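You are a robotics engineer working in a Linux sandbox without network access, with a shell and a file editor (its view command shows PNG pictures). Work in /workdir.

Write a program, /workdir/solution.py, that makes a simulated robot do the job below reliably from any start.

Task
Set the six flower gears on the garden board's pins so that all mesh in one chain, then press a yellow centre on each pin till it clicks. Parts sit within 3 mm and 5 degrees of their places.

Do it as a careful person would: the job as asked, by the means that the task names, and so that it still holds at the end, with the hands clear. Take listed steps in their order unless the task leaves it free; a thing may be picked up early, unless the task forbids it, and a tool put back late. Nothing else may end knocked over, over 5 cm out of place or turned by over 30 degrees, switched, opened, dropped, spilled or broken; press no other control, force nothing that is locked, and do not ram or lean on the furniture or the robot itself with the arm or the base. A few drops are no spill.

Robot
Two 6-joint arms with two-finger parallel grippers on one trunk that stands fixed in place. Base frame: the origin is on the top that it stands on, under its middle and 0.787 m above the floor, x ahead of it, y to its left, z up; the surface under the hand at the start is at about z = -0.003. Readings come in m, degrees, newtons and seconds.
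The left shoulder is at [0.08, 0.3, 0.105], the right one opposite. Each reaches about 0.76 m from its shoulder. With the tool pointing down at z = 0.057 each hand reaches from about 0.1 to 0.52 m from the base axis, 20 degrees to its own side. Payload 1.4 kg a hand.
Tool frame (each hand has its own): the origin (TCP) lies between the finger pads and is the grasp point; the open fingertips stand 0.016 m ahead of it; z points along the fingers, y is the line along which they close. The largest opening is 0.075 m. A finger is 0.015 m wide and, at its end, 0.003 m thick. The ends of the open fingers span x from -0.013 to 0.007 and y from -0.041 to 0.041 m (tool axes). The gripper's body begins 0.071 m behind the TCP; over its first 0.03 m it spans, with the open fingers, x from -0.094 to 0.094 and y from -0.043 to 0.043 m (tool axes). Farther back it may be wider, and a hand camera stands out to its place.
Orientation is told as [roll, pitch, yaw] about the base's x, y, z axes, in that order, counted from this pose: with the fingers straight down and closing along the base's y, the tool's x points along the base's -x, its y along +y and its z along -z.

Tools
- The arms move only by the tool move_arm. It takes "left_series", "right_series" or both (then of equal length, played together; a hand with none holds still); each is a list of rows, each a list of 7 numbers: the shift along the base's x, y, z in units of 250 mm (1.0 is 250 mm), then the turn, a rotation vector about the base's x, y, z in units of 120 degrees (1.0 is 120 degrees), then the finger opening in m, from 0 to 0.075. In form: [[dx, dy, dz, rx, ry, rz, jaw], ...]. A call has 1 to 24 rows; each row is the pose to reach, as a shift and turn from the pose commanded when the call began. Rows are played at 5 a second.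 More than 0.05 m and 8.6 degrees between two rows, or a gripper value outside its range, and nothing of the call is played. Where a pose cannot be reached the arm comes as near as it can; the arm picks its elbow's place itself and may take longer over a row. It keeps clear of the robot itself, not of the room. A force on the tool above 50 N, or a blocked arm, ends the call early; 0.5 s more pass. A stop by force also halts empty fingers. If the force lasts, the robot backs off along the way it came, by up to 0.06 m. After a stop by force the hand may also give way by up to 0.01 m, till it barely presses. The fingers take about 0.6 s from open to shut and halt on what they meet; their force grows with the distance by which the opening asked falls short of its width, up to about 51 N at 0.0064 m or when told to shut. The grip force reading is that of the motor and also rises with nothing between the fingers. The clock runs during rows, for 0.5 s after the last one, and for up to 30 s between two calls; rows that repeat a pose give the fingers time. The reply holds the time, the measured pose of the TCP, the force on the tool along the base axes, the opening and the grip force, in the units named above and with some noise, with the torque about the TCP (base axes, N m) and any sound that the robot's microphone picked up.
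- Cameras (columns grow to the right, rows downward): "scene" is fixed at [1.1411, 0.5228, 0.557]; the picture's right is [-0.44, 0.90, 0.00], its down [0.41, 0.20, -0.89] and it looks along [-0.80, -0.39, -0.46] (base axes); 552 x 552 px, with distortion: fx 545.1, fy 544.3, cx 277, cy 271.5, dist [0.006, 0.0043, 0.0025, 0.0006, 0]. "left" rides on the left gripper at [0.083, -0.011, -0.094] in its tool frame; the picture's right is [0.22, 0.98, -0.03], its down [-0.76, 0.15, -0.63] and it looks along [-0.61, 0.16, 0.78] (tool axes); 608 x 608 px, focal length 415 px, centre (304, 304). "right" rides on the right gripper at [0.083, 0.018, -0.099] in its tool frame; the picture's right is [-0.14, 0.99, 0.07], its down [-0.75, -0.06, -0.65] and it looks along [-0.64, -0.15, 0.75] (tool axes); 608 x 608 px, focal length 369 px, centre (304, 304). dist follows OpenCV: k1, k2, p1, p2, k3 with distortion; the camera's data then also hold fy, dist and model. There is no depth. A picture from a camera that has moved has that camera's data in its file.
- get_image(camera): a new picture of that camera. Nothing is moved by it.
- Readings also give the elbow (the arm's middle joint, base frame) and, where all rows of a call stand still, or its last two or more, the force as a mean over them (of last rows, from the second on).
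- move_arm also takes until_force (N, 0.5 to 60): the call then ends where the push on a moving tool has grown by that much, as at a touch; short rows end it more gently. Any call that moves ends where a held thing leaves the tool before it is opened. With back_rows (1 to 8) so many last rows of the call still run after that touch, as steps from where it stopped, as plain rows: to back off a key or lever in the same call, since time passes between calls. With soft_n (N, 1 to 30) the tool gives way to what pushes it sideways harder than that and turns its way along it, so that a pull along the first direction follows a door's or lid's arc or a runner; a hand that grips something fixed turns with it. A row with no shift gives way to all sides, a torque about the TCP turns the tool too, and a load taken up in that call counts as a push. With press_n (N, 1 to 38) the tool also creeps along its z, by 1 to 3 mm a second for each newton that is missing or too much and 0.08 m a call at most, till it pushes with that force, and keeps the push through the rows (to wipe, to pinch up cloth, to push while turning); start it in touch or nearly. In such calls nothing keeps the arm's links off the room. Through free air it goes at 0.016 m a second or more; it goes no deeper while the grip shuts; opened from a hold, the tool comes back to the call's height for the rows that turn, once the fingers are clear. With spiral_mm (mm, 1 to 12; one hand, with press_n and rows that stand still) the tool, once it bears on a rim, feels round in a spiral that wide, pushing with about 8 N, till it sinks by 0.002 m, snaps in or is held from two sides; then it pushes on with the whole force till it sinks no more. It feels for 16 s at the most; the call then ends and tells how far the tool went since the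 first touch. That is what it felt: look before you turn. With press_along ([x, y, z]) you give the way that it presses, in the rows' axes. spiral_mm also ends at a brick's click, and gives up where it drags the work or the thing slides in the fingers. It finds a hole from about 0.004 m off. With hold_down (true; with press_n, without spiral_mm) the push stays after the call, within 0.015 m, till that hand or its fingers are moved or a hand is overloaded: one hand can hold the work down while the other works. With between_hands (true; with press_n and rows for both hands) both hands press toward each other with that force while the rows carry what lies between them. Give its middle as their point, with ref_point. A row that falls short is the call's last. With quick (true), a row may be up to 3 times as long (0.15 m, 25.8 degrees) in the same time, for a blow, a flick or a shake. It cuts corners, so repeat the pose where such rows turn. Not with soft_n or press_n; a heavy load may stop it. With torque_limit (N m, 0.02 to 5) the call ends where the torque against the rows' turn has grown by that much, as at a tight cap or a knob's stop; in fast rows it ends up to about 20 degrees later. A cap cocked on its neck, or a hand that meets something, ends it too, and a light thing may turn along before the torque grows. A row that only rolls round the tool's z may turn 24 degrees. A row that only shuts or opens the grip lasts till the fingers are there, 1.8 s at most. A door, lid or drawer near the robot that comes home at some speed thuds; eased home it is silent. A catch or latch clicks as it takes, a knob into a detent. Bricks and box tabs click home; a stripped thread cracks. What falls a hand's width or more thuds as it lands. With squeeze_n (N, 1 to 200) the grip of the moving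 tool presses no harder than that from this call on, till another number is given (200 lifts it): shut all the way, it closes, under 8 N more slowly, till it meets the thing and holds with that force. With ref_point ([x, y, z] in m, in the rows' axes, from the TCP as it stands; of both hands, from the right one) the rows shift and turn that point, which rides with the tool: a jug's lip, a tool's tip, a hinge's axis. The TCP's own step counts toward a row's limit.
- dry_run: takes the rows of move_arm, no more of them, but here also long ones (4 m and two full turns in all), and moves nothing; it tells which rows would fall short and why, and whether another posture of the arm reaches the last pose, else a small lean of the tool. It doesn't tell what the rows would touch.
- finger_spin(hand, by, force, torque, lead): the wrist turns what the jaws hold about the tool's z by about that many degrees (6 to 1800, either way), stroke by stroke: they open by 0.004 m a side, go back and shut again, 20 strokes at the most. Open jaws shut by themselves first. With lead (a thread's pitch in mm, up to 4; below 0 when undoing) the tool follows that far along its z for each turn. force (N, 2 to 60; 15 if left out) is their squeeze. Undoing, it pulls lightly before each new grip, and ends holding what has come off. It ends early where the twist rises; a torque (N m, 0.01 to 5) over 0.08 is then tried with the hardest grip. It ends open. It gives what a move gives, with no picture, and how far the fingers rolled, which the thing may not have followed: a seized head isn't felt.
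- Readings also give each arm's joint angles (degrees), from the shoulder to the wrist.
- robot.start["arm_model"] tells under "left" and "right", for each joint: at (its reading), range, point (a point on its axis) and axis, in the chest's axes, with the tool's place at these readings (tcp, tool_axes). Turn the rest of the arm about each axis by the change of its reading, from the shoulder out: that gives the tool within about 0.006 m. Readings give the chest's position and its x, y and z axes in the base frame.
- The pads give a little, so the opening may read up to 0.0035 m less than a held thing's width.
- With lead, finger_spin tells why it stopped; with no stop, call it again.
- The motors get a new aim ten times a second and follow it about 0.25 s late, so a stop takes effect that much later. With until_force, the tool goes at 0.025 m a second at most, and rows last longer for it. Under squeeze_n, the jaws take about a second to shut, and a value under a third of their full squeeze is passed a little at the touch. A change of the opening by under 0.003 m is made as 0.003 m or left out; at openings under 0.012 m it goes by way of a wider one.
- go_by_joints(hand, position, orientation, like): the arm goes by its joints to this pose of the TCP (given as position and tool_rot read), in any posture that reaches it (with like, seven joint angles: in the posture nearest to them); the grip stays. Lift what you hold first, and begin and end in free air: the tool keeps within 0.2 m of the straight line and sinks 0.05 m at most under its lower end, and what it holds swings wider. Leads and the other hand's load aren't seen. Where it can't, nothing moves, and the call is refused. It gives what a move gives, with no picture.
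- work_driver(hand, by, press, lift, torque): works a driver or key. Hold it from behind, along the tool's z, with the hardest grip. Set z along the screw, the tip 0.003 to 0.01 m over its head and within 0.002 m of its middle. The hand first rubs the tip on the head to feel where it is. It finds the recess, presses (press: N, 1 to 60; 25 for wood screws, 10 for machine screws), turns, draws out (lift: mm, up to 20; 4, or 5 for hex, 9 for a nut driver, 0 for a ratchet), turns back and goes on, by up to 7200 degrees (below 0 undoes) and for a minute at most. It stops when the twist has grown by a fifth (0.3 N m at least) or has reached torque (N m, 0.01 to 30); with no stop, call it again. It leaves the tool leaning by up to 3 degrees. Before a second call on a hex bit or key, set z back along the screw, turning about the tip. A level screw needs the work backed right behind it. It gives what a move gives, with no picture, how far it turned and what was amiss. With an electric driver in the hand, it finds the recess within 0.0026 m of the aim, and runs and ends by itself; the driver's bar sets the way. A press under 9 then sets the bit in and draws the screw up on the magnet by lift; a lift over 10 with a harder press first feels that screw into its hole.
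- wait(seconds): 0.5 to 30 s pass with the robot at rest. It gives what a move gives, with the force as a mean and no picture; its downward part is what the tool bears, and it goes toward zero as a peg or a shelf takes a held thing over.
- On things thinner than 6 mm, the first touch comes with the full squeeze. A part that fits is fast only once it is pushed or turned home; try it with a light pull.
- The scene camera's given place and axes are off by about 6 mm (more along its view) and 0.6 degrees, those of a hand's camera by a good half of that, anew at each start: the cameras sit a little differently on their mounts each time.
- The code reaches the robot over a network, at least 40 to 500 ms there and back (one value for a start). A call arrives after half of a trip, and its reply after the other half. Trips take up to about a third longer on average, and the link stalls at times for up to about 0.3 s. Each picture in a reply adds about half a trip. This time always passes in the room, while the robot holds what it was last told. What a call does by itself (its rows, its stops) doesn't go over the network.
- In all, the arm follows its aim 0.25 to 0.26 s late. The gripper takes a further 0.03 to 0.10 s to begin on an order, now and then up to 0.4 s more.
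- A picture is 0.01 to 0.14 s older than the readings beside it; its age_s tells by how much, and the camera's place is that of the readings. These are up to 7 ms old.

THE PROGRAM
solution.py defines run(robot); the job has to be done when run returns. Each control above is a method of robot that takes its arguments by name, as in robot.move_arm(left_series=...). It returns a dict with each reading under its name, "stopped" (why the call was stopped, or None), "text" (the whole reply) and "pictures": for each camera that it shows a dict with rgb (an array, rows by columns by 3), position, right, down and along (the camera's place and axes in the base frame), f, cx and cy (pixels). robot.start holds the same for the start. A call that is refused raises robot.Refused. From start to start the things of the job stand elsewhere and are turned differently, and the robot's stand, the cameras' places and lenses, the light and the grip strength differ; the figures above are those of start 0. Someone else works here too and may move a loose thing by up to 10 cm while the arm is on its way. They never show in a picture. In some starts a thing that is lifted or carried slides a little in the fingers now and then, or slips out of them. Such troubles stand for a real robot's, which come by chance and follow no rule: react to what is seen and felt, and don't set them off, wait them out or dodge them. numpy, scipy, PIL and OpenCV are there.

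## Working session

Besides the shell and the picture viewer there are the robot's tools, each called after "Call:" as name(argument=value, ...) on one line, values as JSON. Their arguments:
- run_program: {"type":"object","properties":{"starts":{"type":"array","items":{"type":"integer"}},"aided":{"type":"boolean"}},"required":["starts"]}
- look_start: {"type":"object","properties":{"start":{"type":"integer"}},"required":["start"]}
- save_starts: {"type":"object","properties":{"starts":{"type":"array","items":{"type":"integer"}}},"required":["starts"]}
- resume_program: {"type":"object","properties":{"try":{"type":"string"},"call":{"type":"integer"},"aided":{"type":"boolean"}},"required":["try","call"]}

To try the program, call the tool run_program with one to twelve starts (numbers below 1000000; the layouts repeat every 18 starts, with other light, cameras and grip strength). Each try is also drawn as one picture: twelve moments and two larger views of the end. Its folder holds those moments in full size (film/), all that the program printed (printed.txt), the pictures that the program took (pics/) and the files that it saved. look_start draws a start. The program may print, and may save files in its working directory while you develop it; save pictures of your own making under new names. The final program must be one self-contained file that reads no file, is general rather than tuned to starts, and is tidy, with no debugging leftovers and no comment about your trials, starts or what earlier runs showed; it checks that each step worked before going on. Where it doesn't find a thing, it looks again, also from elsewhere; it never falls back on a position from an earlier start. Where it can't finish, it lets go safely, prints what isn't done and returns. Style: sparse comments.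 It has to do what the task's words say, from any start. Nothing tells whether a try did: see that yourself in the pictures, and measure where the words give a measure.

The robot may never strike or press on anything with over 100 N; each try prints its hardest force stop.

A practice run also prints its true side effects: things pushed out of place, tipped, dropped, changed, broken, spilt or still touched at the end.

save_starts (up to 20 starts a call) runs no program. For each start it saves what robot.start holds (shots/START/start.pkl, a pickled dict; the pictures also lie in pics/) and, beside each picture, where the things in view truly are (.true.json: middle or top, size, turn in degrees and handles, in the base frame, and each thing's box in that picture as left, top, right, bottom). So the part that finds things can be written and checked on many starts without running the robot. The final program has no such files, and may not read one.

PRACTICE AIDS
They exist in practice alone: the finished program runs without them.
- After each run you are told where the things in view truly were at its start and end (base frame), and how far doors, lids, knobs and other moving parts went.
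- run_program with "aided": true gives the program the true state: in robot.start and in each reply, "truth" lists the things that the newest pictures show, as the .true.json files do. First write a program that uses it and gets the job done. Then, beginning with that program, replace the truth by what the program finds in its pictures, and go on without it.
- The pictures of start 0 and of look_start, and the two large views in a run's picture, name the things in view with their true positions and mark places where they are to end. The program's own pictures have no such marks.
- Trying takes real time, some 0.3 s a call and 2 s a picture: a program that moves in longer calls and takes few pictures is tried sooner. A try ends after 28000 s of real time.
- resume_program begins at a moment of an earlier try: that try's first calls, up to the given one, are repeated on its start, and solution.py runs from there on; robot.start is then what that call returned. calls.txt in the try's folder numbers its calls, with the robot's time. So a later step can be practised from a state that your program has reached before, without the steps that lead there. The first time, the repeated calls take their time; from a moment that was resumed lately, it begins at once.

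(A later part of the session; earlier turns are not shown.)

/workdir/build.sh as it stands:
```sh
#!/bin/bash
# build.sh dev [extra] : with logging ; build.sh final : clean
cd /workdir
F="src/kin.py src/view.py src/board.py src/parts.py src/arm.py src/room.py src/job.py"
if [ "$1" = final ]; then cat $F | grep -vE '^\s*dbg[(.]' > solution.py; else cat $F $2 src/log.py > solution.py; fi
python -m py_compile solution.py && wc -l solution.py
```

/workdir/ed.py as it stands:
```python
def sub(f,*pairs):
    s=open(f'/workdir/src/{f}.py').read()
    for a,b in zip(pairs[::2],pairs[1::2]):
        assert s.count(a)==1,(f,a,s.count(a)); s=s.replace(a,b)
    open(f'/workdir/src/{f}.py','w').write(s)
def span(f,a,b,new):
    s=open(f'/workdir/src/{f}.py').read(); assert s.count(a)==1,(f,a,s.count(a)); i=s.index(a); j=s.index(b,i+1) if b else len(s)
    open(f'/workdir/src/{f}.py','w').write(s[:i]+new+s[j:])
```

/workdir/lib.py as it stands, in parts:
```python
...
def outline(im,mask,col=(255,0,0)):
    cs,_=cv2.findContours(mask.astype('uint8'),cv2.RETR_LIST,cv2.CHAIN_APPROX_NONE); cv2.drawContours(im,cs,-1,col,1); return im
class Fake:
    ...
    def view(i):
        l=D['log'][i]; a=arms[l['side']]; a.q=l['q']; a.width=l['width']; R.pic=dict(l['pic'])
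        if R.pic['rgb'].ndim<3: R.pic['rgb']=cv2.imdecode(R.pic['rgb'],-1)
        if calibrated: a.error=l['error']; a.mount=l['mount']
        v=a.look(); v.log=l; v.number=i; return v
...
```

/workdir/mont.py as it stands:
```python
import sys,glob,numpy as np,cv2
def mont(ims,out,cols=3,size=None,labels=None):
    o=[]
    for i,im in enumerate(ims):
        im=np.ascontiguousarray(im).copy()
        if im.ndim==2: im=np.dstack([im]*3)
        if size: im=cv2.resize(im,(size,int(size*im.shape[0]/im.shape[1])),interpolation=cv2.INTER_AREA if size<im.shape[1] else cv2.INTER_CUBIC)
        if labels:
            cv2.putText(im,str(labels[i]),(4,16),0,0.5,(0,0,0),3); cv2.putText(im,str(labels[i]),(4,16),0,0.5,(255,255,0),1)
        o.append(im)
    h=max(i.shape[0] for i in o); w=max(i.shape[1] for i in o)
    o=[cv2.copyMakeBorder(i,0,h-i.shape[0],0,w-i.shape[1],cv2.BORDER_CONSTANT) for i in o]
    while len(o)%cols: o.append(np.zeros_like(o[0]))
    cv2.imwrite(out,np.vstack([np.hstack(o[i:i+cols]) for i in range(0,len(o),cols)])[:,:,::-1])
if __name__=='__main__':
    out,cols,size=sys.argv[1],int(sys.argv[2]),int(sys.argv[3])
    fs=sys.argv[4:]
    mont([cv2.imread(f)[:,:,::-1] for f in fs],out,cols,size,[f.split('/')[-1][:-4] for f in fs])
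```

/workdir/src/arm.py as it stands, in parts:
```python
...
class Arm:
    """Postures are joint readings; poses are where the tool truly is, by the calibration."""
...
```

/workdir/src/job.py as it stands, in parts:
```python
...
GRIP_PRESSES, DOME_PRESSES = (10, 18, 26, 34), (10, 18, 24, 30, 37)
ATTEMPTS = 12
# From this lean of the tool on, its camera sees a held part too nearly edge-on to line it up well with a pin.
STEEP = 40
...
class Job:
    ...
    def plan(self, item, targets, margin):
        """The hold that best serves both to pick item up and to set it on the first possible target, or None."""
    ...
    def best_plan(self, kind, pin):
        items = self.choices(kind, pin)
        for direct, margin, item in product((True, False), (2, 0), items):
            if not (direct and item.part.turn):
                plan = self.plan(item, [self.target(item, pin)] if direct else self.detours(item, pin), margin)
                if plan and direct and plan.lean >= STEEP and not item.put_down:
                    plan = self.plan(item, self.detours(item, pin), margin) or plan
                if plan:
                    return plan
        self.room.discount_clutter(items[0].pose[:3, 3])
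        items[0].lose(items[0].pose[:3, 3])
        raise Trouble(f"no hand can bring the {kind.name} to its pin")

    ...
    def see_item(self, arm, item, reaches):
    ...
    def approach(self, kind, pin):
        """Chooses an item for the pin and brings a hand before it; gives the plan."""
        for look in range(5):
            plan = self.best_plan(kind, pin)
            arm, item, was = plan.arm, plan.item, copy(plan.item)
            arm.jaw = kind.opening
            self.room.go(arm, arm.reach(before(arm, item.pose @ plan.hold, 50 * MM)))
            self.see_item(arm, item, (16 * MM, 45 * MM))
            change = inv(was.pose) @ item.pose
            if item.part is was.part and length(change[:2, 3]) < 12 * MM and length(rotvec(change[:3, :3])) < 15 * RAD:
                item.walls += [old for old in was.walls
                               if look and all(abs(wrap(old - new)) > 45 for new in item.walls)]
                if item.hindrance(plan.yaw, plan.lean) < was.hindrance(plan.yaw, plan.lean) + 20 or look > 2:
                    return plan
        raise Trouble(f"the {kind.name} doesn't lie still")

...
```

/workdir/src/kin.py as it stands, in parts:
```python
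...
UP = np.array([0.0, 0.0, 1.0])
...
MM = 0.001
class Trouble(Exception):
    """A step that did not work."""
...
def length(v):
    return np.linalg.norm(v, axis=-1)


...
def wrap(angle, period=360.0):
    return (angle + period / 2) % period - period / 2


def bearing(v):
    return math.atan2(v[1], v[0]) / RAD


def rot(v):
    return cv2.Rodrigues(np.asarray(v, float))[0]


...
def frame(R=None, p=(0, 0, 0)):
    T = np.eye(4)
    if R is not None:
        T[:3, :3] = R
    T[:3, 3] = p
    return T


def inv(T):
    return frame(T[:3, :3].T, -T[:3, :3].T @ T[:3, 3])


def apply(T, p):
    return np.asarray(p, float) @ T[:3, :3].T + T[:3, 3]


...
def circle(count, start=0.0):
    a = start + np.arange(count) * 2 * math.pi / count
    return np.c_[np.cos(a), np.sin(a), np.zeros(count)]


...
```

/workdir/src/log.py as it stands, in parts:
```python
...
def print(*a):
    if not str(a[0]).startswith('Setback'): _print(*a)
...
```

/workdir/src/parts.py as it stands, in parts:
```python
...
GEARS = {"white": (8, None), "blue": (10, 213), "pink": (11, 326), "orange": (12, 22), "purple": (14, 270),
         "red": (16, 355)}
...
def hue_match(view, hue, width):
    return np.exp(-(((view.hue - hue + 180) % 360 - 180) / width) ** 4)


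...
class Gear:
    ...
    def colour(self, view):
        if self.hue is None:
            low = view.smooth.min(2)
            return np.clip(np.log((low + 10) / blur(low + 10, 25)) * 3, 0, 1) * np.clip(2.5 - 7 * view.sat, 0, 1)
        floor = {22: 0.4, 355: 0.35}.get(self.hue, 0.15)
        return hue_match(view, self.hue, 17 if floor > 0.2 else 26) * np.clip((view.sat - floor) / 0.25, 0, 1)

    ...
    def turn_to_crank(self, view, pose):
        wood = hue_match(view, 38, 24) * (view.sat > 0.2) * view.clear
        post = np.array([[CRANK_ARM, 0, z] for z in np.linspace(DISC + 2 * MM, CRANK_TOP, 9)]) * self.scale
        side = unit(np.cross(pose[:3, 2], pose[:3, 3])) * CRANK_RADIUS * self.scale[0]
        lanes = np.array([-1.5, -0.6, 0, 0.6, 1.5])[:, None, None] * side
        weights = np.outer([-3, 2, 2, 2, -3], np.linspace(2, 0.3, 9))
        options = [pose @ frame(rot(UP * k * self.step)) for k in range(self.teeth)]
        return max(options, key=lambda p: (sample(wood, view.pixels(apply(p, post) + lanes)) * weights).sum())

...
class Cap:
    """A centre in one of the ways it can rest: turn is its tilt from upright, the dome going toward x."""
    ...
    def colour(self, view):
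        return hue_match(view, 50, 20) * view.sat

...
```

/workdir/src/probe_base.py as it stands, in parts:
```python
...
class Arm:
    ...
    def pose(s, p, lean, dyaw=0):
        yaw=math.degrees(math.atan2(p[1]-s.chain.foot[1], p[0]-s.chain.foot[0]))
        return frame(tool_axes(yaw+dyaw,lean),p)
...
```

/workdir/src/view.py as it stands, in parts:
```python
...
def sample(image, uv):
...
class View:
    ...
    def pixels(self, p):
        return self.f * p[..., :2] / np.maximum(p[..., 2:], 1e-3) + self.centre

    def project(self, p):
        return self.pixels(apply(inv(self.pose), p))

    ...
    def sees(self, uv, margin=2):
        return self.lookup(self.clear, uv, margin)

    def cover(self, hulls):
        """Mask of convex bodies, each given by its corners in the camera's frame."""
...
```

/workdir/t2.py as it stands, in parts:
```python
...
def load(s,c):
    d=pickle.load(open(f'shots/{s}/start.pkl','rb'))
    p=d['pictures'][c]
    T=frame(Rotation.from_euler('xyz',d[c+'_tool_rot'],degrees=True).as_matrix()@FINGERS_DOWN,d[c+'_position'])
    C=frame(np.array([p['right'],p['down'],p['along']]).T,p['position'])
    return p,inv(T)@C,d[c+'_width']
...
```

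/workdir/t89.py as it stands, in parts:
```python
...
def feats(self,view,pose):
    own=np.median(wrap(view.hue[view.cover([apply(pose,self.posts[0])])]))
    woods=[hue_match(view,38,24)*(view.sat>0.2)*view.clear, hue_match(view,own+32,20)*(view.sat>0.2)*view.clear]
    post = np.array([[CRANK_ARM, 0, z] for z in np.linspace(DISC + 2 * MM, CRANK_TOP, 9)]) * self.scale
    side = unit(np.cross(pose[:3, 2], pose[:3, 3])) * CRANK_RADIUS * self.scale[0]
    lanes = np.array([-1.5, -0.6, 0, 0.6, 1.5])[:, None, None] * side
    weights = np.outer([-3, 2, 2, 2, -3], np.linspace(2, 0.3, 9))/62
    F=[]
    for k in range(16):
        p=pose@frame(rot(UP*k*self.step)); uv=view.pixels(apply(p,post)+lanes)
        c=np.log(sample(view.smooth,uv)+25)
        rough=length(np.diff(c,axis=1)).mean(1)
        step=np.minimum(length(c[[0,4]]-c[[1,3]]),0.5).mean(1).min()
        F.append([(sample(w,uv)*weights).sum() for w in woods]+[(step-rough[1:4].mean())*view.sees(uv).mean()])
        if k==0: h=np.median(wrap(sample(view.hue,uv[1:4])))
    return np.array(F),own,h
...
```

```bash
cd /workdir && cp -r src src_old12 && python - <<'E'
from ed import *
sub('parts','''        wood = hue_match(view, 38, 24) * (view.sat > 0.2) * view.clear
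''','''        """The pose turned by whole teeth till its crank lies on a smooth post that is yellower than the hub."""
        hub = np.median(wrap(np.r_[view.hue[view.cover([apply(pose, self.posts[0])])], self.hue]))
        wood = (hue_match(view, hub + 32, 20) * (view.sat > 0.2) * view.clear).astype(np.float32)
''',
'''        weights = np.outer([-3, 2, 2, 2, -3], np.linspace(2, 0.3, 9))
        options = [pose @ frame(rot(UP * k * self.step)) for k in range(self.teeth)]
        return max(options, key=lambda p: (sample(wood, view.pixels(apply(p, post) + lanes)) * weights).sum())
''','''        weights = np.outer([-3, 2, 2, 2, -3], np.linspace(2, 0.3, 9)) / 90

        def likeness(option):
            uv = view.pixels(apply(option, post) + lanes)
            shade = np.log(sample(view.smooth, uv) + 25)
            edges = np.minimum(length(shade[[0, 4]] - shade[[1, 3]]), 0.5).mean(1).min()
            roughness = length(np.diff(shade[1:4], axis=1)).mean()
            return (sample(wood, uv) * weights).sum() + (edges - roughness) * view.sees(uv).mean()

        return max((pose @ frame(rot(UP * k * self.step)) for k in range(self.teeth)), key=likeness)
''')
sub('job','''        """Chooses an item for the pin and brings a hand before it; gives the plan."""
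        for look in range(5):
''','''        """Chooses an item for the pin and brings a hand before it; plans anew while the looks there disagree."""
        for look in range(LOOKS + 1):
''','''            self.see_item(arm, item, (16 * MM, 45 * MM))
''','''            if look == LOOKS:
                break
            self.see_item(arm, item, (16 * MM, 45 * MM))
''','''                    return plan
        raise Trouble(f"the {kind.name} doesn't lie still")
''','''                    break
        return plan
''','ATTEMPTS = 12\n','ATTEMPTS, LOOKS = 12, 5\n')
E
cat > t90.py <<'E'
from lib import *
S=pickle.load(open('crank0.pkl','rb'))+pickle.load(open('crank1.pkl','rb')); bad=[]; ims=[]
for s in S:
    v=View(dict(s['pic'],rgb=cv2.imdecode(s['pic']['rgb'],-1))); v.clear=np.unpackbits(s['clear'])[:v.clear.size].reshape(v.clear.shape)>0
    g=Gear('red',s['scale']); p=g.turn_to_crank(v,s['P']@frame(rot(UP*3*g.step))); e=bearing((inv(s['P'])@p)[:,0])
    if abs(e)>1:
        bad.append(f"{s['name']} {e:.0f} {s['d']:.2f}"); c=v.pixels(p[:3,3]); im=outline(v.rgb,v.cover([apply(s['P'],g.posts[1])]),(0,255,0)); ims.append(cv2.resize(cv2.getRectSubPix(im,(200,200),tuple(map(float,c))),(260,260)))
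print(bad); mont(ims,'v/a.png',3,None,bad)
E
python t90.py; grep -n "hue_match\|\.hue" src/board.py src/view.py src/room.py
```

```text
['71l 135 0.26', '011_start1 9 -135 0.44', '043_start244 15 135 0.43']
src/board.py:17:    return (view.hue > 70) & (view.hue < 148) & (view.sat > 0.18)
src/board.py:27:    mask = shrink((green > 0.35 * level) & (view.hue < 158) & (view.sat > 0.45 * np.median(view.sat[seed])), 1)
```

View /workdir/v/a.png

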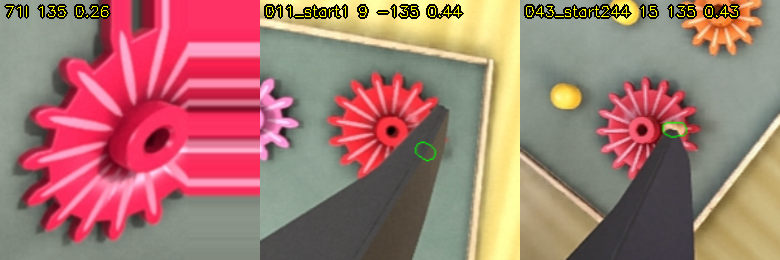

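```bash
cd /workdir && cat > t91.py <<'E'
from lib import *
import json,collections
R=collections.defaultdict(list); P={c:Gear(c,np.ones(3)) for c in GEARS}; P['flower']=Cap(np.ones(3))
for f in sorted(glob.glob('shots/*/start.pkl')):
    st=pickle.load(open(f,'rb')); F=Fake(st)
    for side in ('left','right'):
        a=Arm(F,side); F.pic=st['pictures'][side]; v=a.look()
        for t in json.load(open(f[:-9]+f'pics/000_{side}.true.json'))['things']:
            k=t['name'].split()[0]
            if 'flower' not in t['name'] or k not in P or 'centre' not in t or t['tilt']>1: continue
            p=P[k]; s=t['size'][0]/(2*p.radius); p=Gear(k,np.array([s,s,1])) if k!='flower' else p
            c=np.array(t['centre'])-UP*t['size'][2]/2
            if length(c-v.pose[:3,3])>0.4 or not v.sees(v.project(c+circle(8)*p.radius),10).all(): continue
            b=t['box']; uv=np.array([b[0]+b[2],b[1]+b[3]])/2; h=max(int((b[2]-b[0])*0.2),2); sl=np.s_[int(uv[1])-h:int(uv[1])+h,int(uv[0])-h:int(uv[0])+h]
            if v.clear[sl].size and v.clear[sl].all(): R[k].append((np.median(wrap(v.hue[sl]-(50 if k=='flower' else p.hue or 0))),np.median(p.colour(v)[sl]),f[6:-10]+side[0]))
for k,r in R.items():
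    a=np.array([x[:2] for x in r]); print(k,len(a),'hue off',np.percentile(a[:,0],[0,5,50,95,100]),'resp',np.percentile(a[:,1],[0,5,50]),[x[2] for x in sorted(r,key=lambda x:x[1])[:4]])
E
time python t91.py
```

```text
white 27 hue off [-156.07 -143.24   -8.95   74.34  137.03] resp [0.29 0.34 0.79] ['29l', '65l', '11l', '47l']
flower 146 hue off [-14.48 -10.7   -2.35   8.86  11.9 ] resp [0.4  0.53 0.66] ['34r', '91l', '88r', '74l']
orange 59 hue off [-8.72 -7.4   1.95  9.12 10.77] resp [0.33 0.84 0.99] ['40l', '22l', '88r', '19r']
red 24 hue off [-6.01 -5.27  4.06 13.07 13.54] resp [0.64 0.68 0.99] ['47l', '57l', '81l', '85l']
purple 15 hue off [-7.48 -6.42 -1.83  5.31  9.87] resp [0.78 0.87 1.  ] ['88r', '11r', '16r', '65r']
pink 10 hue off [ 3.24  4.1   8.75 15.66 15.82] resp [0.82 0.84 0.98] ['8l', '92l', '70r', '34r']
blue 14 hue off [-7.92 -5.02 -0.42  9.86 12.32] resp [0.95 0.98 1.  ] ['57l', '85r', '60r', '3l']
real	0m15.116s
user	0m15.088s
sys	0m0.443s
```

```bash
cd /workdir && ./build.sh final && cp solution.py final_v5.py && awk 'length>120' solution.py | wc -l; grep -nE 'dbg|traceback|pickle|truth|open\(' solution.py; diff final_v4.py final_v5.py | grep -c '^>'
```

```text
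2119 solution.py
0
20
```

Call:
run_program(starts=[244,247,249,250,251,252,253,254,255,256,257,258])

```text
start 244: the program ran to its end; ended at 585 s after 326 calls; force stops 0; side effects: none; picture: runs/044_start244/film.png
truly, at the start (base frame, m): garden board middle [0.449, 0.168, 0.023], turned -171.0 degrees; red flower gear middle [0.269, -0.2, 0.016], turned -58.0 degrees; blue flower gear middle [0.381, -0.091, 0.01], turned -3.0 degrees; orange flower gear middle [0.381, -0.206, 0.01], turned 17.0 degrees; white flower gear middle [0.479, 0.328, 0.014], turned 110.0 degrees; pink flower gear middle [0.358, 0.526, 0.01], turned 130.0 degrees; purple flower gear middle [0.482, 0.476, 0.01], turned 85.0 degrees; flower centre middle [0.351, 0.429, 0.008], turned 97.0 degrees; flower centre middle [0.422, 0.389, 0.008], turned -27.0 degrees; flower centre middle [0.299, 0.385, 0.008], turned 116.0 degrees; flower centre middle [0.344, -0.136, 0.008], turned 157.0 degrees; flower centre middle [0.258, -0.127, 0.008], turned 150.0 degrees; flower centre middle [0.253, -0.048, 0.008], turned 160.0 degrees; activity tray middle [0.423, 0.448, 0.0], turned -103.0 degrees; activity tray middle [0.318, -0.164, 0.0], turned -98.0 degrees; purple pyjama top middle [0.381, -0.576, -0.003], its own corners (two of the hem, then the upper outer ends) [[0.156, -0.352, -0.004], [0.094, -0.711, -0.003], [0.46, -0.868, -0.003], [0.553, -0.327, -0.003]], the middle of its top edge [0.602, -0.614, -0.004], 100% lying open
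truly, at the end (base frame, m): garden board middle [0.449, 0.168, 0.023], turned -171.0 degrees; red flower gear middle [0.549, 0.155, 0.036], turned -9.0 degrees; blue flower gear middle [0.495, 0.187, 0.029], turned 62.0 degrees; orange flower gear middle [0.461, 0.145, 0.029], turned 57.0 degrees; white flower gear middle [0.421, 0.174, 0.029], turned 118.0 degrees; pink flower gear middle [0.388, 0.141, 0.029], turned 73.0 degrees; purple flower gear middle [0.345, 0.184, 0.029], turned 41.0 degrees; flower centre middle [0.345, 0.185, 0.049], turned 46.0 degrees; flower centre middle [0.421, 0.174, 0.049], turned -66.0 degrees; flower centre middle [0.388, 0.141, 0.049], turned 96.0 degrees; flower centre middle [0.461, 0.145, 0.049], turned -161.0 degrees; flower centre middle [0.494, 0.187, 0.049], turned -153.0 degrees; flower centre middle [0.549, 0.155, 0.049], turned -123.0 degrees; activity tray middle [0.423, 0.448, 0.0], turned -103.0 degrees; purple pyjama top middle [0.381, -0.576, -0.003], its own corners (two of the hem, then the upper outer ends) [[0.156, -0.352, -0.004], [0.094, -0.711, -0.003], [0.46, -0.868, -0.003], [0.553, -0.327, -0.003]], the middle of its top edge [0.602, -0.614, -0.004], 100% lying open; activity tray middle [0.318, -0.164, 0.0], turned -98.0 degrees

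start 247: the program ran to its end; ended at 530 s after 332 calls; force stops 0; side effects: none; picture: runs/044_start247/film.png
truly, at the start (base frame, m): garden board middle [0.358, 0.031, 0.024], turned -162.0 degrees; red flower gear middle [0.356, 0.361, 0.017], turned -89.0 degrees; blue flower gear middle [0.425, -0.165, 0.01], turned -50.0 degrees; orange flower gear middle [0.397, -0.302, 0.01], turned -16.0 degrees; white flower gear middle [0.325, 0.279, 0.01], turned -92.0 degrees; pink flower gear middle [0.264, 0.409, 0.01], turned -117.0 degrees; purple flower gear middle [0.279, -0.296, 0.01], turned 95.0 degrees; flower centre middle [0.315, 0.53, 0.004], turned 34.0 degrees; flower centre middle [0.398, 0.282, 0.008], turned -93.0 degrees; flower centre middle [0.249, 0.317, 0.008], turned -27.0 degrees; flower centre middle [0.276, -0.203, 0.008], turned 97.0 degrees; flower centre middle [0.321, -0.17, 0.008], turned -34.0 degrees; flower centre middle [0.273, -0.148, 0.008], turned 105.0 degrees; activity tray middle [0.333, -0.245, 0.001], turned -90.0 degrees; activity tray middle [0.318, 0.36, 0.001], turned -86.0 degrees; purple pyjama top middle [0.463, -0.606, -0.003], its own corners (two of the hem, then the upper outer ends) [[0.204, -0.423, -0.003], [0.203, -0.788, -0.002], [0.59, -0.88, -0.002], [0.591, -0.331, -0.002]], the middle of its top edge [0.687, -0.606, -0.003], 100% lying open
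truly, at the end (base frame, m): garden board middle [0.358, 0.031, 0.024], turned -162.0 degrees; red flower gear middle [0.462, 0.034, 0.037], turned -45.0 degrees; blue flower gear middle [0.4, 0.059, 0.031], turned -39.0 degrees; orange flower gear middle [0.372, 0.009, 0.031], turned -22.0 degrees; white flower gear middle [0.327, 0.032, 0.031], turned -146.0 degrees; pink flower gear middle [0.298, -0.006, 0.031], turned 149.0 degrees; purple flower gear middle [0.247, 0.031, 0.031], turned 151.0 degrees; flower centre middle [0.462, 0.034, 0.051], turned -39.0 degrees; flower centre middle [0.327, 0.032, 0.051], turned -134.0 degrees; flower centre middle [0.4, 0.058, 0.051], turned -84.0 degrees; flower centre middle [0.373, 0.009, 0.051], turned 115.0 degrees; flower centre middle [0.247, 0.031, 0.051], turned -1.0 degrees; flower centre middle [0.298, -0.007, 0.051], turned 62.0 degrees; activity tray middle [0.318, 0.36, 0.001], turned -86.0 degrees; activity tray middle [0.333, -0.245, 0.001], turned -90.0 degrees; purple pyjama top middle [0.463, -0.606, -0.003], its own corners (two of the hem, then the upper outer ends) [[0.204, -0.423, -0.003], [0.203, -0.788, -0.002], [0.59, -0.88, -0.002], [0.591, -0.331, -0.002]], the middle of its top edge [0.687, -0.606, -0.003], 100% lying open

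start 249: the program ran to its end; ended at 621 s after 331 calls; force stops 0; side effects: none; picture: runs/044_start249/film.png
truly, at the start (base frame, m): garden board middle [0.482, 0.242, 0.023], turned -8.0 degrees; red flower gear middle [0.537, 0.66, 0.015], turned 26.0 degrees; blue flower gear middle [0.425, -0.009, 0.009], turned 42.0 degrees; orange flower gear middle [0.432, -0.115, 0.009], turned 153.0 degrees; white flower gear middle [0.548, 0.522, 0.009], turned -124.0 degrees; pink flower gear middle [0.427, 0.667, 0.009], turned -179.0 degrees; purple flower gear middle [0.333, -0.096, 0.009], turned -63.0 degrees; flower centre middle [0.46, 0.56, 0.006], turned 59.0 degrees; flower centre middle [0.481, 0.587, 0.006], turned -114.0 degrees; flower centre middle [0.531, 0.421, 0.002], turned 165.0 degrees; flower centre middle [0.281, -0.005, 0.006], turned -139.0 degrees; flower centre middle [0.506, 0.07, 0.002], turned -81.0 degrees; flower centre middle [0.298, 0.043, 0.006], turned -126.0 degrees; purple pyjama top middle [0.443, -0.461, -0.005], its own corners (two of the hem, then the upper outer ends) [[0.215, -0.241, -0.006], [0.158, -0.601, -0.004], [0.525, -0.752, -0.005], [0.611, -0.21, -0.005]], the middle of its top edge [0.664, -0.497, -0.006], 100% lying open; activity tray middle [0.373, -0.067, -0.001], turned -99.0 degrees; activity tray middle [0.488, 0.593, -0.001], turned -97.0 degrees
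truly, at the end (base frame, m): garden board middle [0.482, 0.242, 0.023], turned -8.0 degrees; red flower gear middle [0.394, 0.283, 0.037], turned -16.0 degrees; blue flower gear middle [0.435, 0.237, 0.03], turned 98.0 degrees; orange flower gear middle [0.478, 0.266, 0.03], turned -155.0 degrees; white flower gear middle [0.507, 0.228, 0.03], turned -148.0 degrees; pink flower gear middle [0.547, 0.249, 0.03], turned 121.0 degrees; purple flower gear middle [0.574, 0.195, 0.03], turned -15.0 degrees; flower centre middle [0.507, 0.228, 0.051], turned 20.0 degrees; flower centre middle [0.547, 0.248, 0.051], turned -154.0 degrees; flower centre middle [0.435, 0.237, 0.051], turned 142.0 degrees; flower centre middle [0.574, 0.196, 0.051], turned -102.0 degrees; flower centre middle [0.394, 0.283, 0.051], turned 15.0 degrees; flower centre middle [0.479, 0.266, 0.051], turned -85.0 degrees; purple pyjama top middle [0.443, -0.461, -0.005], its own corners (two of the hem, then the upper outer ends) [[0.215, -0.241, -0.006], [0.158, -0.601, -0.004], [0.525, -0.752, -0.005], [0.611, -0.21, -0.005]], the middle of its top edge [0.664, -0.497, -0.006], 100% lying open; activity tray middle [0.488, 0.593, -0.001], turned -97.0 degrees

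start 250: the program ran to its end; ended at 594 s after 349 calls; force stops 0; side effects: none; picture: runs/044_start250/film.png
truly, at the start (base frame, m): garden board middle [0.397, 0.096, 0.027], turned -7.0 degrees; red flower gear middle [0.32, 0.405, 0.02], turned 111.0 degrees; blue flower gear middle [0.2, 0.393, 0.014], turned 79.0 degrees; orange flower gear middle [0.466, -0.316, 0.014], turned 136.0 degrees; white flower gear middle [0.365, 0.544, 0.008], turned 131.0 degrees; pink flower gear middle [0.429, -0.205, 0.014], turned 175.0 degrees; purple flower gear middle [0.367, -0.339, 0.014], turned 33.0 degrees; flower centre middle [0.335, 0.31, 0.012], turned 154.0 degrees; flower centre middle [0.289, 0.238, 0.006], turned -55.0 degrees; flower centre middle [0.269, 0.334, 0.012], turned 97.0 degrees; flower centre middle [0.308, -0.157, 0.006], turned -116.0 degrees; flower centre middle [0.539, -0.277, 0.006], turned -147.0 degrees; flower centre middle [0.372, -0.192, 0.012], turned 5.0 degrees; activity tray middle [0.396, -0.285, 0.004], turned -79.0 degrees; seeds tin middle [0.512, 0.398, 0.055], turned -50.0 degrees; activity tray middle [0.269, 0.366, 0.004], turned -76.0 degrees
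truly, at the end (base frame, m): garden board middle [0.397, 0.096, 0.027], turned -7.0 degrees; red flower gear middle [0.296, 0.141, 0.04], turned 107.0 degrees; blue flower gear middle [0.344, 0.09, 0.034], turned 12.0 degrees; orange flower gear middle [0.392, 0.124, 0.034], turned -141.0 degrees; white flower gear middle [0.425, 0.081, 0.034], turned 104.0 degrees; pink flower gear middle [0.47, 0.105, 0.034], turned -159.0 degrees; purple flower gear middle [0.501, 0.045, 0.034], turned 78.0 degrees; flower centre middle [0.47, 0.105, 0.054], turned 132.0 degrees; flower centre middle [0.296, 0.141, 0.054], turned -18.0 degrees; flower centre middle [0.392, 0.123, 0.054], turned 60.0 degrees; flower centre middle [0.343, 0.09, 0.054], turned -170.0 degrees; flower centre middle [0.425, 0.081, 0.054], turned -110.0 degrees; flower centre middle [0.502, 0.045, 0.054], turned -63.0 degrees; activity tray middle [0.269, 0.366, 0.004], turned -76.0 degrees; seeds tin middle [0.512, 0.398, 0.055], turned -50.0 degrees; activity tray middle [0.395, -0.285, 0.004], turned -78.0 degrees

start 251: the program ran to its end; ended at 637 s after 313 calls; force stops 0; side effects: none; picture: runs/044_start251/film.png
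truly, at the start (base frame, m): garden board middle [0.377, 0.067, 0.021], turned 16.0 degrees; red flower gear middle [0.315, 0.42, 0.014], turned 145.0 degrees; blue flower gear middle [0.376, -0.146, 0.011], turned 115.0 degrees; orange flower gear middle [0.389, -0.297, 0.007], turned -10.0 degrees; white flower gear middle [0.36, 0.312, 0.007], turned -54.0 degrees; pink flower gear middle [0.209, 0.471, 0.011], turned -146.0 degrees; purple flower gear middle [0.274, -0.304, 0.007], turned 101.0 degrees; flower centre middle [0.244, 0.343, 0.005], turned -15.0 degrees; flower centre middle [0.211, 0.311, 0.005], turned -176.0 degrees; flower centre middle [0.293, 0.326, 0.005], turned -133.0 degrees; flower centre middle [0.26, -0.207, 0.005], turned -70.0 degrees; flower centre middle [0.287, -0.168, 0.005], turned -3.0 degrees; flower centre middle [0.242, -0.172, 0.005], turned -142.0 degrees; activity tray middle [0.321, -0.248, -0.002], turned -84.0 degrees; activity tray middle [0.269, 0.383, -0.002], turned -83.0 degrees; folded pyjama top middle [0.511, 0.268, -0.163]
truly, at the end (base frame, m): garden board middle [0.377, 0.067, 0.021], turned 16.0 degrees; red flower gear middle [0.272, 0.069, 0.034], turned 98.0 degrees; blue flower gear middle [0.333, 0.041, 0.028], turned 123.0 degrees; orange flower gear middle [0.363, 0.089, 0.028], turned 19.0 degrees; white flower gear middle [0.408, 0.064, 0.028], turned -78.0 degrees; pink flower gear middle [0.439, 0.102, 0.028], turned 144.0 degrees; purple flower gear middle [0.488, 0.061, 0.028], turned 163.0 degrees; flower centre middle [0.363, 0.089, 0.048], turned -60.0 degrees; flower centre middle [0.489, 0.061, 0.048], turned 110.0 degrees; flower centre middle [0.439, 0.102, 0.048], turned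 -161.0 degrees; flower centre middle [0.408, 0.064, 0.048], turned -54.0 degrees; flower centre middle [0.272, 0.069, 0.048], turned 42.0 degrees; flower centre middle [0.333, 0.041, 0.048], turned -126.0 degrees; activity tray middle [0.269, 0.383, -0.002], turned -83.0 degrees; activity tray middle [0.321, -0.248, -0.002], turned -84.0 degrees; purple pyjama top middle [0.485, -0.589, -0.006], its own corners (two of the hem, then the upper outer ends) [[0.206, -0.436, -0.006], [0.246, -0.799, -0.005], [0.641, -0.848, -0.005], [0.581, -0.303, -0.005]], the middle of its top edge [0.707, -0.565, -0.006], 100% lying open

start 252: the program ran to its end; ended at 701 s after 348 calls; force stops 0; side effects: none; picture: runs/044_start252/film.png
truly, at the start (base frame, m): garden board middle [0.441, 0.056, 0.025], turned -7.0 degrees; red flower gear middle [0.512, 0.434, 0.018], turned -70.0 degrees; blue flower gear middle [0.408, -0.177, 0.016], turned 124.0 degrees; orange flower gear middle [0.366, -0.317, 0.012], turned -30.0 degrees; white flower gear middle [0.534, 0.325, 0.012], turned 171.0 degrees; pink flower gear middle [0.426, 0.392, 0.012], turned -128.0 degrees; purple flower gear middle [0.26, -0.286, 0.012], turned 81.0 degrees; flower centre middle [0.474, 0.529, 0.005], turned -89.0 degrees; flower centre middle [0.552, 0.186, 0.005], turned 139.0 degrees; flower centre middle [0.489, 0.334, 0.01], turned 9.0 degrees; flower centre middle [0.328, -0.185, 0.01], turned -51.0 degrees; flower centre middle [0.283, -0.151, 0.01], turned 174.0 degrees; flower centre middle [0.255, -0.207, 0.01], turned -47.0 degrees; activity tray middle [0.32, -0.252, 0.002], turned -104.0 degrees; activity tray middle [0.486, 0.375, 0.002], turned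 -86.0 degrees; sequins tin middle [0.262, 0.574, 0.054], turned -4.0 degrees
truly, at the end (base frame, m): garden board middle [0.441, 0.056, 0.025], turned -7.0 degrees; red flower gear middle [0.353, 0.095, 0.038], turned -175.0 degrees; blue flower gear middle [0.394, 0.051, 0.032], turned 142.0 degrees; orange flower gear middle [0.436, 0.08, 0.032], turned -8.0 degrees; white flower gear middle [0.466, 0.044, 0.032], turned 176.0 degrees; pink flower gear middle [0.504, 0.065, 0.032], turned -178.0 degrees; purple flower gear middle [0.532, 0.013, 0.032], turned 146.0 degrees; flower centre middle [0.353, 0.095, 0.051], turned -147.0 degrees; flower centre middle [0.436, 0.08, 0.051], turned 118.0 degrees; flower centre middle [0.504, 0.065, 0.051], turned -26.0 degrees; flower centre middle [0.465, 0.044, 0.051], turned -28.0 degrees; flower centre middle [0.395, 0.051, 0.051], turned 138.0 degrees; flower centre middle [0.532, 0.014, 0.051], turned -23.0 degrees; sequins tin middle [0.262, 0.574, 0.054], turned -4.0 degrees; activity tray middle [0.32, -0.252, 0.002], turned -104.0 degrees; activity tray middle [0.486, 0.375, 0.002], turned -86.0 degrees

start 253: the program ran to its end; ended at 981 s after 442 calls; force stops 0; side effects: none; picture: runs/044_start253/film.png
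truly, at the start (base frame, m): garden board middle [0.462, 0.067, 0.024], turned -1.0 degrees; red flower gear middle [0.448, 0.444, 0.017], turned -26.0 degrees; blue flower gear middle [0.531, -0.078, 0.006], turned 12.0 degrees; orange flower gear middle [0.433, -0.286, 0.011], turned -19.0 degrees; white flower gear middle [0.424, 0.306, 0.011], turned -62.0 degrees; pink flower gear middle [0.361, 0.443, 0.011], turned -35.0 degrees; purple flower gear middle [0.32, -0.275, 0.011], turned 92.0 degrees; flower centre middle [0.427, 0.356, 0.009], turned -151.0 degrees; flower centre middle [0.342, 0.556, 0.005], turned 120.0 degrees; flower centre middle [0.324, 0.344, 0.009], turned -165.0 degrees; flower centre middle [0.361, -0.221, 0.009], turned 71.0 degrees; flower centre middle [0.379, -0.168, 0.009], turned -50.0 degrees; flower centre middle [0.334, -0.13, 0.009], turned 173.0 degrees; activity tray middle [0.374, -0.228, 0.002], turned -93.0 degrees; activity tray middle [0.394, 0.387, 0.002], turned -90.0 degrees; purple pyjama top middle [0.489, -0.601, -0.001], its own corners (two of the hem, then the upper outer ends) [[0.237, -0.407, -0.002], [0.221, -0.771, 0.0], [0.603, -0.881, -0.001], [0.628, -0.332, -0.001]], the middle of its top edge [0.712, -0.611, -0.002], 100% lying open
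truly, at the end (base frame, m): garden board middle [0.462, 0.067, 0.024], turned -1.0 degrees; red flower gear middle [0.372, 0.096, 0.036], turned -42.0 degrees; blue flower gear middle [0.417, 0.057, 0.03], turned 15.0 degrees; orange flower gear middle [0.455, 0.09, 0.03], turned 18.0 degrees; white flower gear middle [0.488, 0.057, 0.03], turned -75.0 degrees; pink flower gear middle [0.524, 0.081, 0.03], turned -83.0 degrees; purple flower gear middle [0.556, 0.034, 0.03], turned 81.0 degrees; flower centre middle [0.524, 0.082, 0.049], turned 164.0 degrees; flower centre middle [0.372, 0.097, 0.049], turned -77.0 degrees; flower centre middle [0.488, 0.057, 0.049], turned 150.0 degrees; flower centre middle [0.456, 0.09, 0.049], turned 110.0 degrees; flower centre middle [0.556, 0.034, 0.049], turned -20.0 degrees; flower centre middle [0.417, 0.057, 0.049], turned -111.0 degrees; activity tray middle [0.394, 0.387, 0.002], turned -90.0 degrees; activity tray middle [0.374, -0.228, 0.002], turned -93.0 degrees; toothpaste tube middle [0.198, 0.149, 0.067], turned -132.0 degrees
Setback: the white gear isn't where it was.

start 254: the program ran to its end; ended at 3275 s after 1615 calls; force stops 0; side effects: none; picture: runs/044_start254/film.png
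truly, at the start (base frame, m): garden board middle [0.25, 0.193, 0.026], turned -92.0 degrees; red flower gear middle [0.342, 0.527, 0.018], turned 104.0 degrees; blue flower gear middle [0.323, -0.05, 0.014], turned 125.0 degrees; orange flower gear middle [0.333, -0.199, 0.011], turned -17.0 degrees; white flower gear middle [0.366, 0.439, 0.011], turned 72.0 degrees; pink flower gear middle [0.239, 0.52, 0.011], turned -91.0 degrees; purple flower gear middle [0.217, -0.192, 0.011], turned 94.0 degrees; flower centre middle [0.249, 0.443, 0.009], turned -177.0 degrees; flower centre middle [0.222, 0.661, 0.004], turned 164.0 degrees; flower centre middle [0.177, 0.429, 0.009], turned 136.0 degrees; flower centre middle [0.429, 0.108, 0.004], turned 111.0 degrees; flower centre middle [0.324, -0.122, 0.009], turned 118.0 degrees; flower centre middle [0.182, -0.115, 0.009], turned 96.0 degrees; activity tray middle [0.284, 0.491, 0.001], turned -92.0 degrees; activity tray middle [0.27, -0.142, 0.001], turned -91.0 degrees; purple pyjama top middle [0.397, -0.513, -0.003], its own corners (two of the hem, then the upper outer ends) [[0.14, -0.328, -0.003], [0.136, -0.692, -0.002], [0.521, -0.789, -0.002], [0.527, -0.24, -0.002]], the middle of its top edge [0.621, -0.515, -0.003], 100% lying open
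truly, at the end (base frame, m): garden board middle [0.25, 0.193, 0.026], turned -92.0 degrees; red flower gear middle [0.285, 0.294, 0.039], turned -8.0 degrees; blue flower gear middle [0.24, 0.243, 0.033], turned 120.0 degrees; orange flower gear middle [0.277, 0.2, 0.033], turned 33.0 degrees; white flower gear middle [0.239, 0.163, 0.033], turned -9.0 degrees; pink flower gear middle [0.266, 0.122, 0.033], turned -153.0 degrees; purple flower gear middle [0.211, 0.086, 0.033], turned 126.0 degrees; flower centre middle [0.277, 0.199, 0.054], turned -9.0 degrees; flower centre middle [0.222, 0.661, 0.004], turned 164.0 degrees; flower centre middle [0.266, 0.122, 0.054], turned 89.0 degrees; flower centre middle [0.429, 0.108, 0.004], turned 111.0 degrees; flower centre middle [0.211, 0.086, 0.054], turned 146.0 degrees; flower centre middle [0.239, 0.164, 0.054], turned 168.0 degrees; activity tray middle [0.284, 0.491, 0.001], turned -92.0 degrees; purple pyjama top middle [0.397, -0.513, -0.003], its own corners (two of the hem, then the upper outer ends) [[0.14, -0.328, -0.003], [0.136, -0.692, -0.002], [0.521, -0.789, -0.002], [0.527, -0.24, -0.002]], the middle of its top edge [0.621, -0.515, -0.003], 100% lying open; activity tray middle [0.271, -0.142, 0.001], turned -91.0 degrees
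Setback: the yellow centre is nowhere to be seen.
Setback: the left hand was stopped: stopped in row 7 (left hand): the held thing left the tool; the commanded pose is now the measured one.
The yellow centre has slipped out of the fingers.
Setback: the yellow centre is nowhere to be seen.
Setback: the yellow centre is nowhere to be seen.
Setback: the yellow centre is nowhere to be seen.
Setback: the yellow centre is nowhere to be seen.
Setback: the yellow centre is nowhere to be seen.
Setback: the yellow centre is nowhere to be seen.
Setback: the yellow centre is nowhere to be seen.
Setback: the yellow centre is nowhere to be seen.
Setback: the yellow centre is nowhere to be seen.
Setback: the yellow centre is nowhere to be seen.
Setback: the yellow centre is nowhere to be seen.
Setback: the yellow centre is nowhere to be seen.
Setback: the yellow centre is nowhere to be seen.
Setback: the yellow centre is nowhere to be seen.
Setback: the yellow centre is nowhere to be seen.
Setback: the yellow centre is nowhere to be seen.
Setback: the yellow centre isn't where it was.
Setback: the yellow centre is nowhere to be seen.
Setback: the yellow centre isn't where it was.
Setback: the yellow centre is nowhere to be seen.
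Setback: the yellow centre is nowhere to be seen.
Setback: the yellow centre is nowhere to be seen.
Setback: the yellow centre is nowhere to be seen.
Setback: the yellow centre is nowhere to be seen.
Not done: 2 of the centres are not on their pins.

start 255: the program ran to its end; ended at 645 s after 346 calls; force stops 0; side effects: none; picture: runs/044_start255/film.png
truly, at the start (base frame, m): garden board middle [0.39, 0.228, 0.021], turned 8.0 degrees; red flower gear middle [0.381, 0.547, 0.014], turned 162.0 degrees; blue flower gear middle [0.28, 0.513, 0.008], turned 87.0 degrees; orange flower gear middle [0.409, -0.225, 0.008], turned -15.0 degrees; white flower gear middle [0.373, 0.442, 0.008], turned -32.0 degrees; pink flower gear middle [0.405, -0.1, 0.008], turned -73.0 degrees; purple flower gear middle [0.289, -0.222, 0.008], turned 96.0 degrees; flower centre middle [0.454, 0.412, 0.006], turned -58.0 degrees; flower centre middle [0.285, 0.405, 0.006], turned 54.0 degrees; flower centre middle [0.306, 0.447, 0.006], turned -17.0 degrees; flower centre middle [0.327, -0.121, 0.006], turned 106.0 degrees; flower centre middle [0.328, -0.013, 0.002], turned -95.0 degrees; flower centre middle [0.289, -0.162, 0.006], turned 62.0 degrees; activity tray middle [0.333, 0.475, -0.001], turned -81.0 degrees; seeds tin middle [0.074, 0.496, 0.051], turned 172.0 degrees; activity tray middle [0.343, -0.169, -0.001], turned -89.0 degrees
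truly, at the end (base frame, m): garden board middle [0.39, 0.228, 0.021], turned 8.0 degrees; red flower gear middle [0.294, 0.243, 0.033], turned 135.0 degrees; blue flower gear middle [0.346, 0.21, 0.027], turned 76.0 degrees; orange flower gear middle [0.38, 0.25, 0.027], turned 41.0 degrees; white flower gear middle [0.418, 0.222, 0.027], turned -41.0 degrees; pink flower gear middle [0.451, 0.252, 0.027], turned -27.0 degrees; purple flower gear middle [0.491, 0.209, 0.027], turned 156.0 degrees; flower centre middle [0.346, 0.211, 0.046], turned -82.0 degrees; flower centre middle [0.451, 0.253, 0.046], turned 16.0 degrees; flower centre middle [0.38, 0.251, 0.046], turned -54.0 degrees; flower centre middle [0.418, 0.222, 0.046], turned 160.0 degrees; flower centre middle [0.294, 0.244, 0.046], turned -57.0 degrees; flower centre middle [0.491, 0.209, 0.046], turned 117.0 degrees; activity tray middle [0.333, 0.475, -0.001], turned -81.0 degrees; seeds tin middle [0.074, 0.496, 0.051], turned 172.0 degrees; purple pyjama top middle [0.525, -0.499, -0.004], its own corners (two of the hem, then the upper outer ends) [[0.249, -0.341, -0.005], [0.283, -0.705, -0.003], [0.677, -0.76, -0.003], [0.625, -0.214, -0.003]], the middle of its top edge [0.748, -0.478, -0.005], 100% lying open
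Setback: the red gear isn't where it was.

start 256: the program ran to its end; ended at 514 s after 328 calls; force stops 0; side effects: none; picture: runs/044_start256/film.png
truly, at the start (base frame, m): garden board middle [0.296, -0.028, 0.021], turned 79.0 degrees; red flower gear middle [0.21, -0.362, 0.014], turned -153.0 degrees; blue flower gear middle [0.3, 0.234, 0.007], turned -119.0 degrees; orange flower gear middle [0.353, 0.348, 0.007], turned 150.0 degrees; white flower gear middle [0.208, -0.228, 0.007], turned 89.0 degrees; pink flower gear middle [0.305, -0.332, 0.007], turned -149.0 degrees; purple flower gear middle [0.462, 0.315, 0.007], turned -99.0 degrees; flower centre middle [0.229, -0.473, 0.0], turned -124.0 degrees; flower centre middle [0.297, -0.271, 0.005], turned -64.0 degrees; flower centre middle [0.351, -0.289, 0.005], turned 101.0 degrees; flower centre middle [0.403, 0.264, 0.005], turned 36.0 degrees; flower centre middle [0.36, 0.191, 0.005], turned 150.0 degrees; flower centre middle [0.448, 0.185, 0.005], turned 138.0 degrees; activity tray middle [0.4, 0.28, -0.002], turned 76.0 degrees; activity tray middle [0.255, -0.329, -0.002], turned 77.0 degrees; purple pyjama top middle [0.363, 0.657, -0.006], its own corners (two of the hem, then the upper outer ends) [[0.57, 0.417, -0.006], [0.66, 0.77, -0.005], [0.307, 0.954, -0.005], [0.173, 0.422, -0.005]], the middle of its top edge [0.146, 0.712, -0.006], 100% lying open
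truly, at the end (base frame, m): garden board middle [0.296, -0.028, 0.021], turned 79.0 degrees; red flower gear middle [0.246, -0.124, 0.033], turned -144.0 degrees; blue flower gear middle [0.298, -0.08, 0.027], turned -152.0 degrees; orange flower gear middle [0.268, -0.031, 0.027], turned 125.0 degrees; white flower gear middle [0.312, 0.0, 0.027], turned -168.0 degrees; pink flower gear middle [0.291, 0.045, 0.027], turned -73.0 degrees; purple flower gear middle [0.351, 0.072, 0.027], turned -144.0 degrees; flower centre middle [0.245, -0.124, 0.047], turned -28.0 degrees; flower centre middle [0.268, -0.031, 0.047], turned -16.0 degrees; flower centre middle [0.298, -0.08, 0.047], turned 138.0 degrees; flower centre middle [0.312, -0.001, 0.047], turned -4.0 degrees; flower centre middle [0.291, 0.045, 0.047], turned -161.0 degrees; flower centre middle [0.351, 0.073, 0.047], turned 113.0 degrees; activity tray middle [0.255, -0.329, -0.002], turned 77.0 degrees; activity tray middle [0.399, 0.28, -0.002], turned 76.0 degrees; purple pyjama top middle [0.363, 0.657, -0.006], its own corners (two of the hem, then the upper outer ends) [[0.57, 0.417, -0.006], [0.66, 0.77, -0.005], [0.307, 0.954, -0.005], [0.173, 0.422, -0.005]], the middle of its top edge [0.146, 0.712, -0.006], 100% lying open

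start 257: the program ran to its end; ended at 611 s after 370 calls; force stops 0; side effects: none; picture: runs/044_start257/film.png
truly, at the start (base frame, m): garden board middle [0.245, 0.297, 0.023], turned -70.0 degrees; red flower gear middle [0.203, 0.671, 0.017], turned -113.0 degrees; blue flower gear middle [0.331, 0.031, 0.011], turned 132.0 degrees; orange flower gear middle [0.105, 0.628, 0.011], turned -118.0 degrees; white flower gear middle [0.259, 0.573, 0.011], turned 178.0 degrees; pink flower gear middle [0.38, -0.045, 0.011], turned 39.0 degrees; purple flower gear middle [0.28, -0.093, 0.011], turned 159.0 degrees; flower centre middle [0.172, 0.578, 0.009], turned -144.0 degrees; flower centre middle [0.132, 0.572, 0.009], turned 84.0 degrees; flower centre middle [0.245, 0.513, 0.009], turned -47.0 degrees; flower centre middle [0.285, 0.002, 0.009], turned -17.0 degrees; flower centre middle [0.25, 0.027, 0.009], turned 26.0 degrees; flower centre middle [0.236, -0.002, 0.009], turned 6.0 degrees; purple pyjama top middle [0.519, -0.381, -0.002], its own corners (two of the hem, then the upper outer ends) [[0.227, -0.258, -0.002], [0.305, -0.615, -0.001], [0.702, -0.622, -0.001], [0.585, -0.086, -0.001]], the middle of its top edge [0.738, -0.333, -0.002], 100% lying open; activity tray middle [0.307, -0.026, 0.002], turned -77.0 degrees; activity tray middle [0.181, 0.607, 0.002], turned -84.0 degrees
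truly, at the end (base frame, m): garden board middle [0.245, 0.297, 0.023], turned -70.0 degrees; red flower gear middle [0.239, 0.402, 0.036], turned -154.0 degrees; blue flower gear middle [0.217, 0.339, 0.03], turned 158.0 degrees; orange flower gear middle [0.266, 0.313, 0.03], turned -168.0 degrees; white flower gear middle [0.245, 0.266, 0.03], turned 122.0 degrees; pink flower gear middle [0.285, 0.239, 0.03], turned 113.0 degrees; flower centre middle [0.266, 0.313, 0.048], turned 16.0 degrees; flower centre middle [0.239, 0.403, 0.048], turned 157.0 degrees; flower centre middle [0.245, 0.266, 0.048], turned 18.0 degrees; flower centre middle [0.216, 0.339, 0.048], turned 91.0 degrees; flower centre middle [0.285, 0.238, 0.048], turned 71.0 degrees; purple pyjama top middle [0.519, -0.381, -0.002], its own corners (two of the hem, then the upper outer ends) [[0.227, -0.258, -0.002], [0.305, -0.615, -0.001], [0.702, -0.622, -0.001], [0.585, -0.086, -0.001]], the middle of its top edge [0.738, -0.333, -0.002], 100% lying open; activity tray middle [0.181, 0.606, 0.002], turned -84.0 degrees
Setback: the left hand was stopped: stopped in row 5 (left hand): the held thing left the tool; the commanded pose is now the measured one.
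The yellow centre has slipped out of the fingers.

start 258: the program ran to its end; ended at 804 s after 424 calls; force stops 0; side effects: none; picture: runs/044_start258/film.png
truly, at the start (base frame, m): garden board middle [0.46, -0.055, 0.02], turned -177.0 degrees; red flower gear middle [0.414, 0.358, 0.018], turned -151.0 degrees; blue flower gear middle [0.395, -0.314, 0.006], turned -11.0 degrees; orange flower gear middle [0.394, -0.421, 0.006], turned -20.0 degrees; white flower gear middle [0.478, 0.242, 0.012], turned -146.0 degrees; pink flower gear middle [0.277, 0.311, 0.006], turned -111.0 degrees; purple flower gear middle [0.289, -0.41, 0.006], turned 91.0 degrees; flower centre middle [0.331, 0.228, 0.004], turned 130.0 degrees; flower centre middle [0.294, 0.176, 0.004], turned 137.0 degrees; flower centre middle [0.298, 0.215, 0.004], turned -73.0 degrees; flower centre middle [0.327, -0.321, 0.004], turned -32.0 degrees; flower centre middle [0.467, -0.33, -0.001], turned 147.0 degrees; flower centre middle [0.272, -0.321, 0.004], turned -51.0 degrees; activity tray middle [0.357, 0.278, -0.003], turned -69.0 degrees; activity tray middle [0.339, -0.367, -0.003], turned -94.0 degrees; folded pyjama top middle [0.62, 0.132, -0.181]
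truly, at the end (base frame, m): garden board middle [0.46, -0.055, 0.02], turned -177.0 degrees; red flower gear middle [0.564, -0.082, 0.034], turned -133.0 degrees; blue flower gear middle [0.51, -0.04, 0.027], turned 23.0 degrees; orange flower gear middle [0.47, -0.081, 0.027], turned 18.0 degrees; white flower gear middle [0.43, -0.046, 0.027], turned 160.0 degrees; pink flower gear middle [0.391, -0.077, 0.027], turned -133.0 degrees; purple flower gear middle [0.351, -0.025, 0.027], turned 166.0 degrees; flower centre middle [0.391, -0.077, 0.048], turned 103.0 degrees; flower centre middle [0.43, -0.046, 0.048], turned 80.0 degrees; flower centre middle [0.351, -0.025, 0.048], turned -116.0 degrees; flower centre middle [0.51, -0.041, 0.048], turned -178.0 degrees; flower centre middle [0.564, -0.082, 0.048], turned 175.0 degrees; flower centre middle [0.469, -0.081, 0.048], turned 57.0 degrees; activity tray middle [0.337, -0.364, -0.003], turned -93.0 degrees; activity tray middle [0.357, 0.278, -0.003], turned -69.0 degrees; purple pyjama top middle [0.484, -0.718, -0.007], its own corners (two of the hem, then the upper outer ends) [[0.227, -0.532, -0.008], [0.222, -0.896, -0.007], [0.607, -0.994, -0.007], [0.615, -0.445, -0.007]], the middle of its top edge [0.708, -0.721, -0.008], 100% lying open
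Setback: the right hand was stopped: stopped in row 6 (right hand): the held thing left the tool; the commanded pose is now the measured one.
The yellow centre has slipped out of the fingers.
Setback: something beside the yellow centre is in the fingers' way.
Setback: something beside the yellow centre is in the fingers' way.
```

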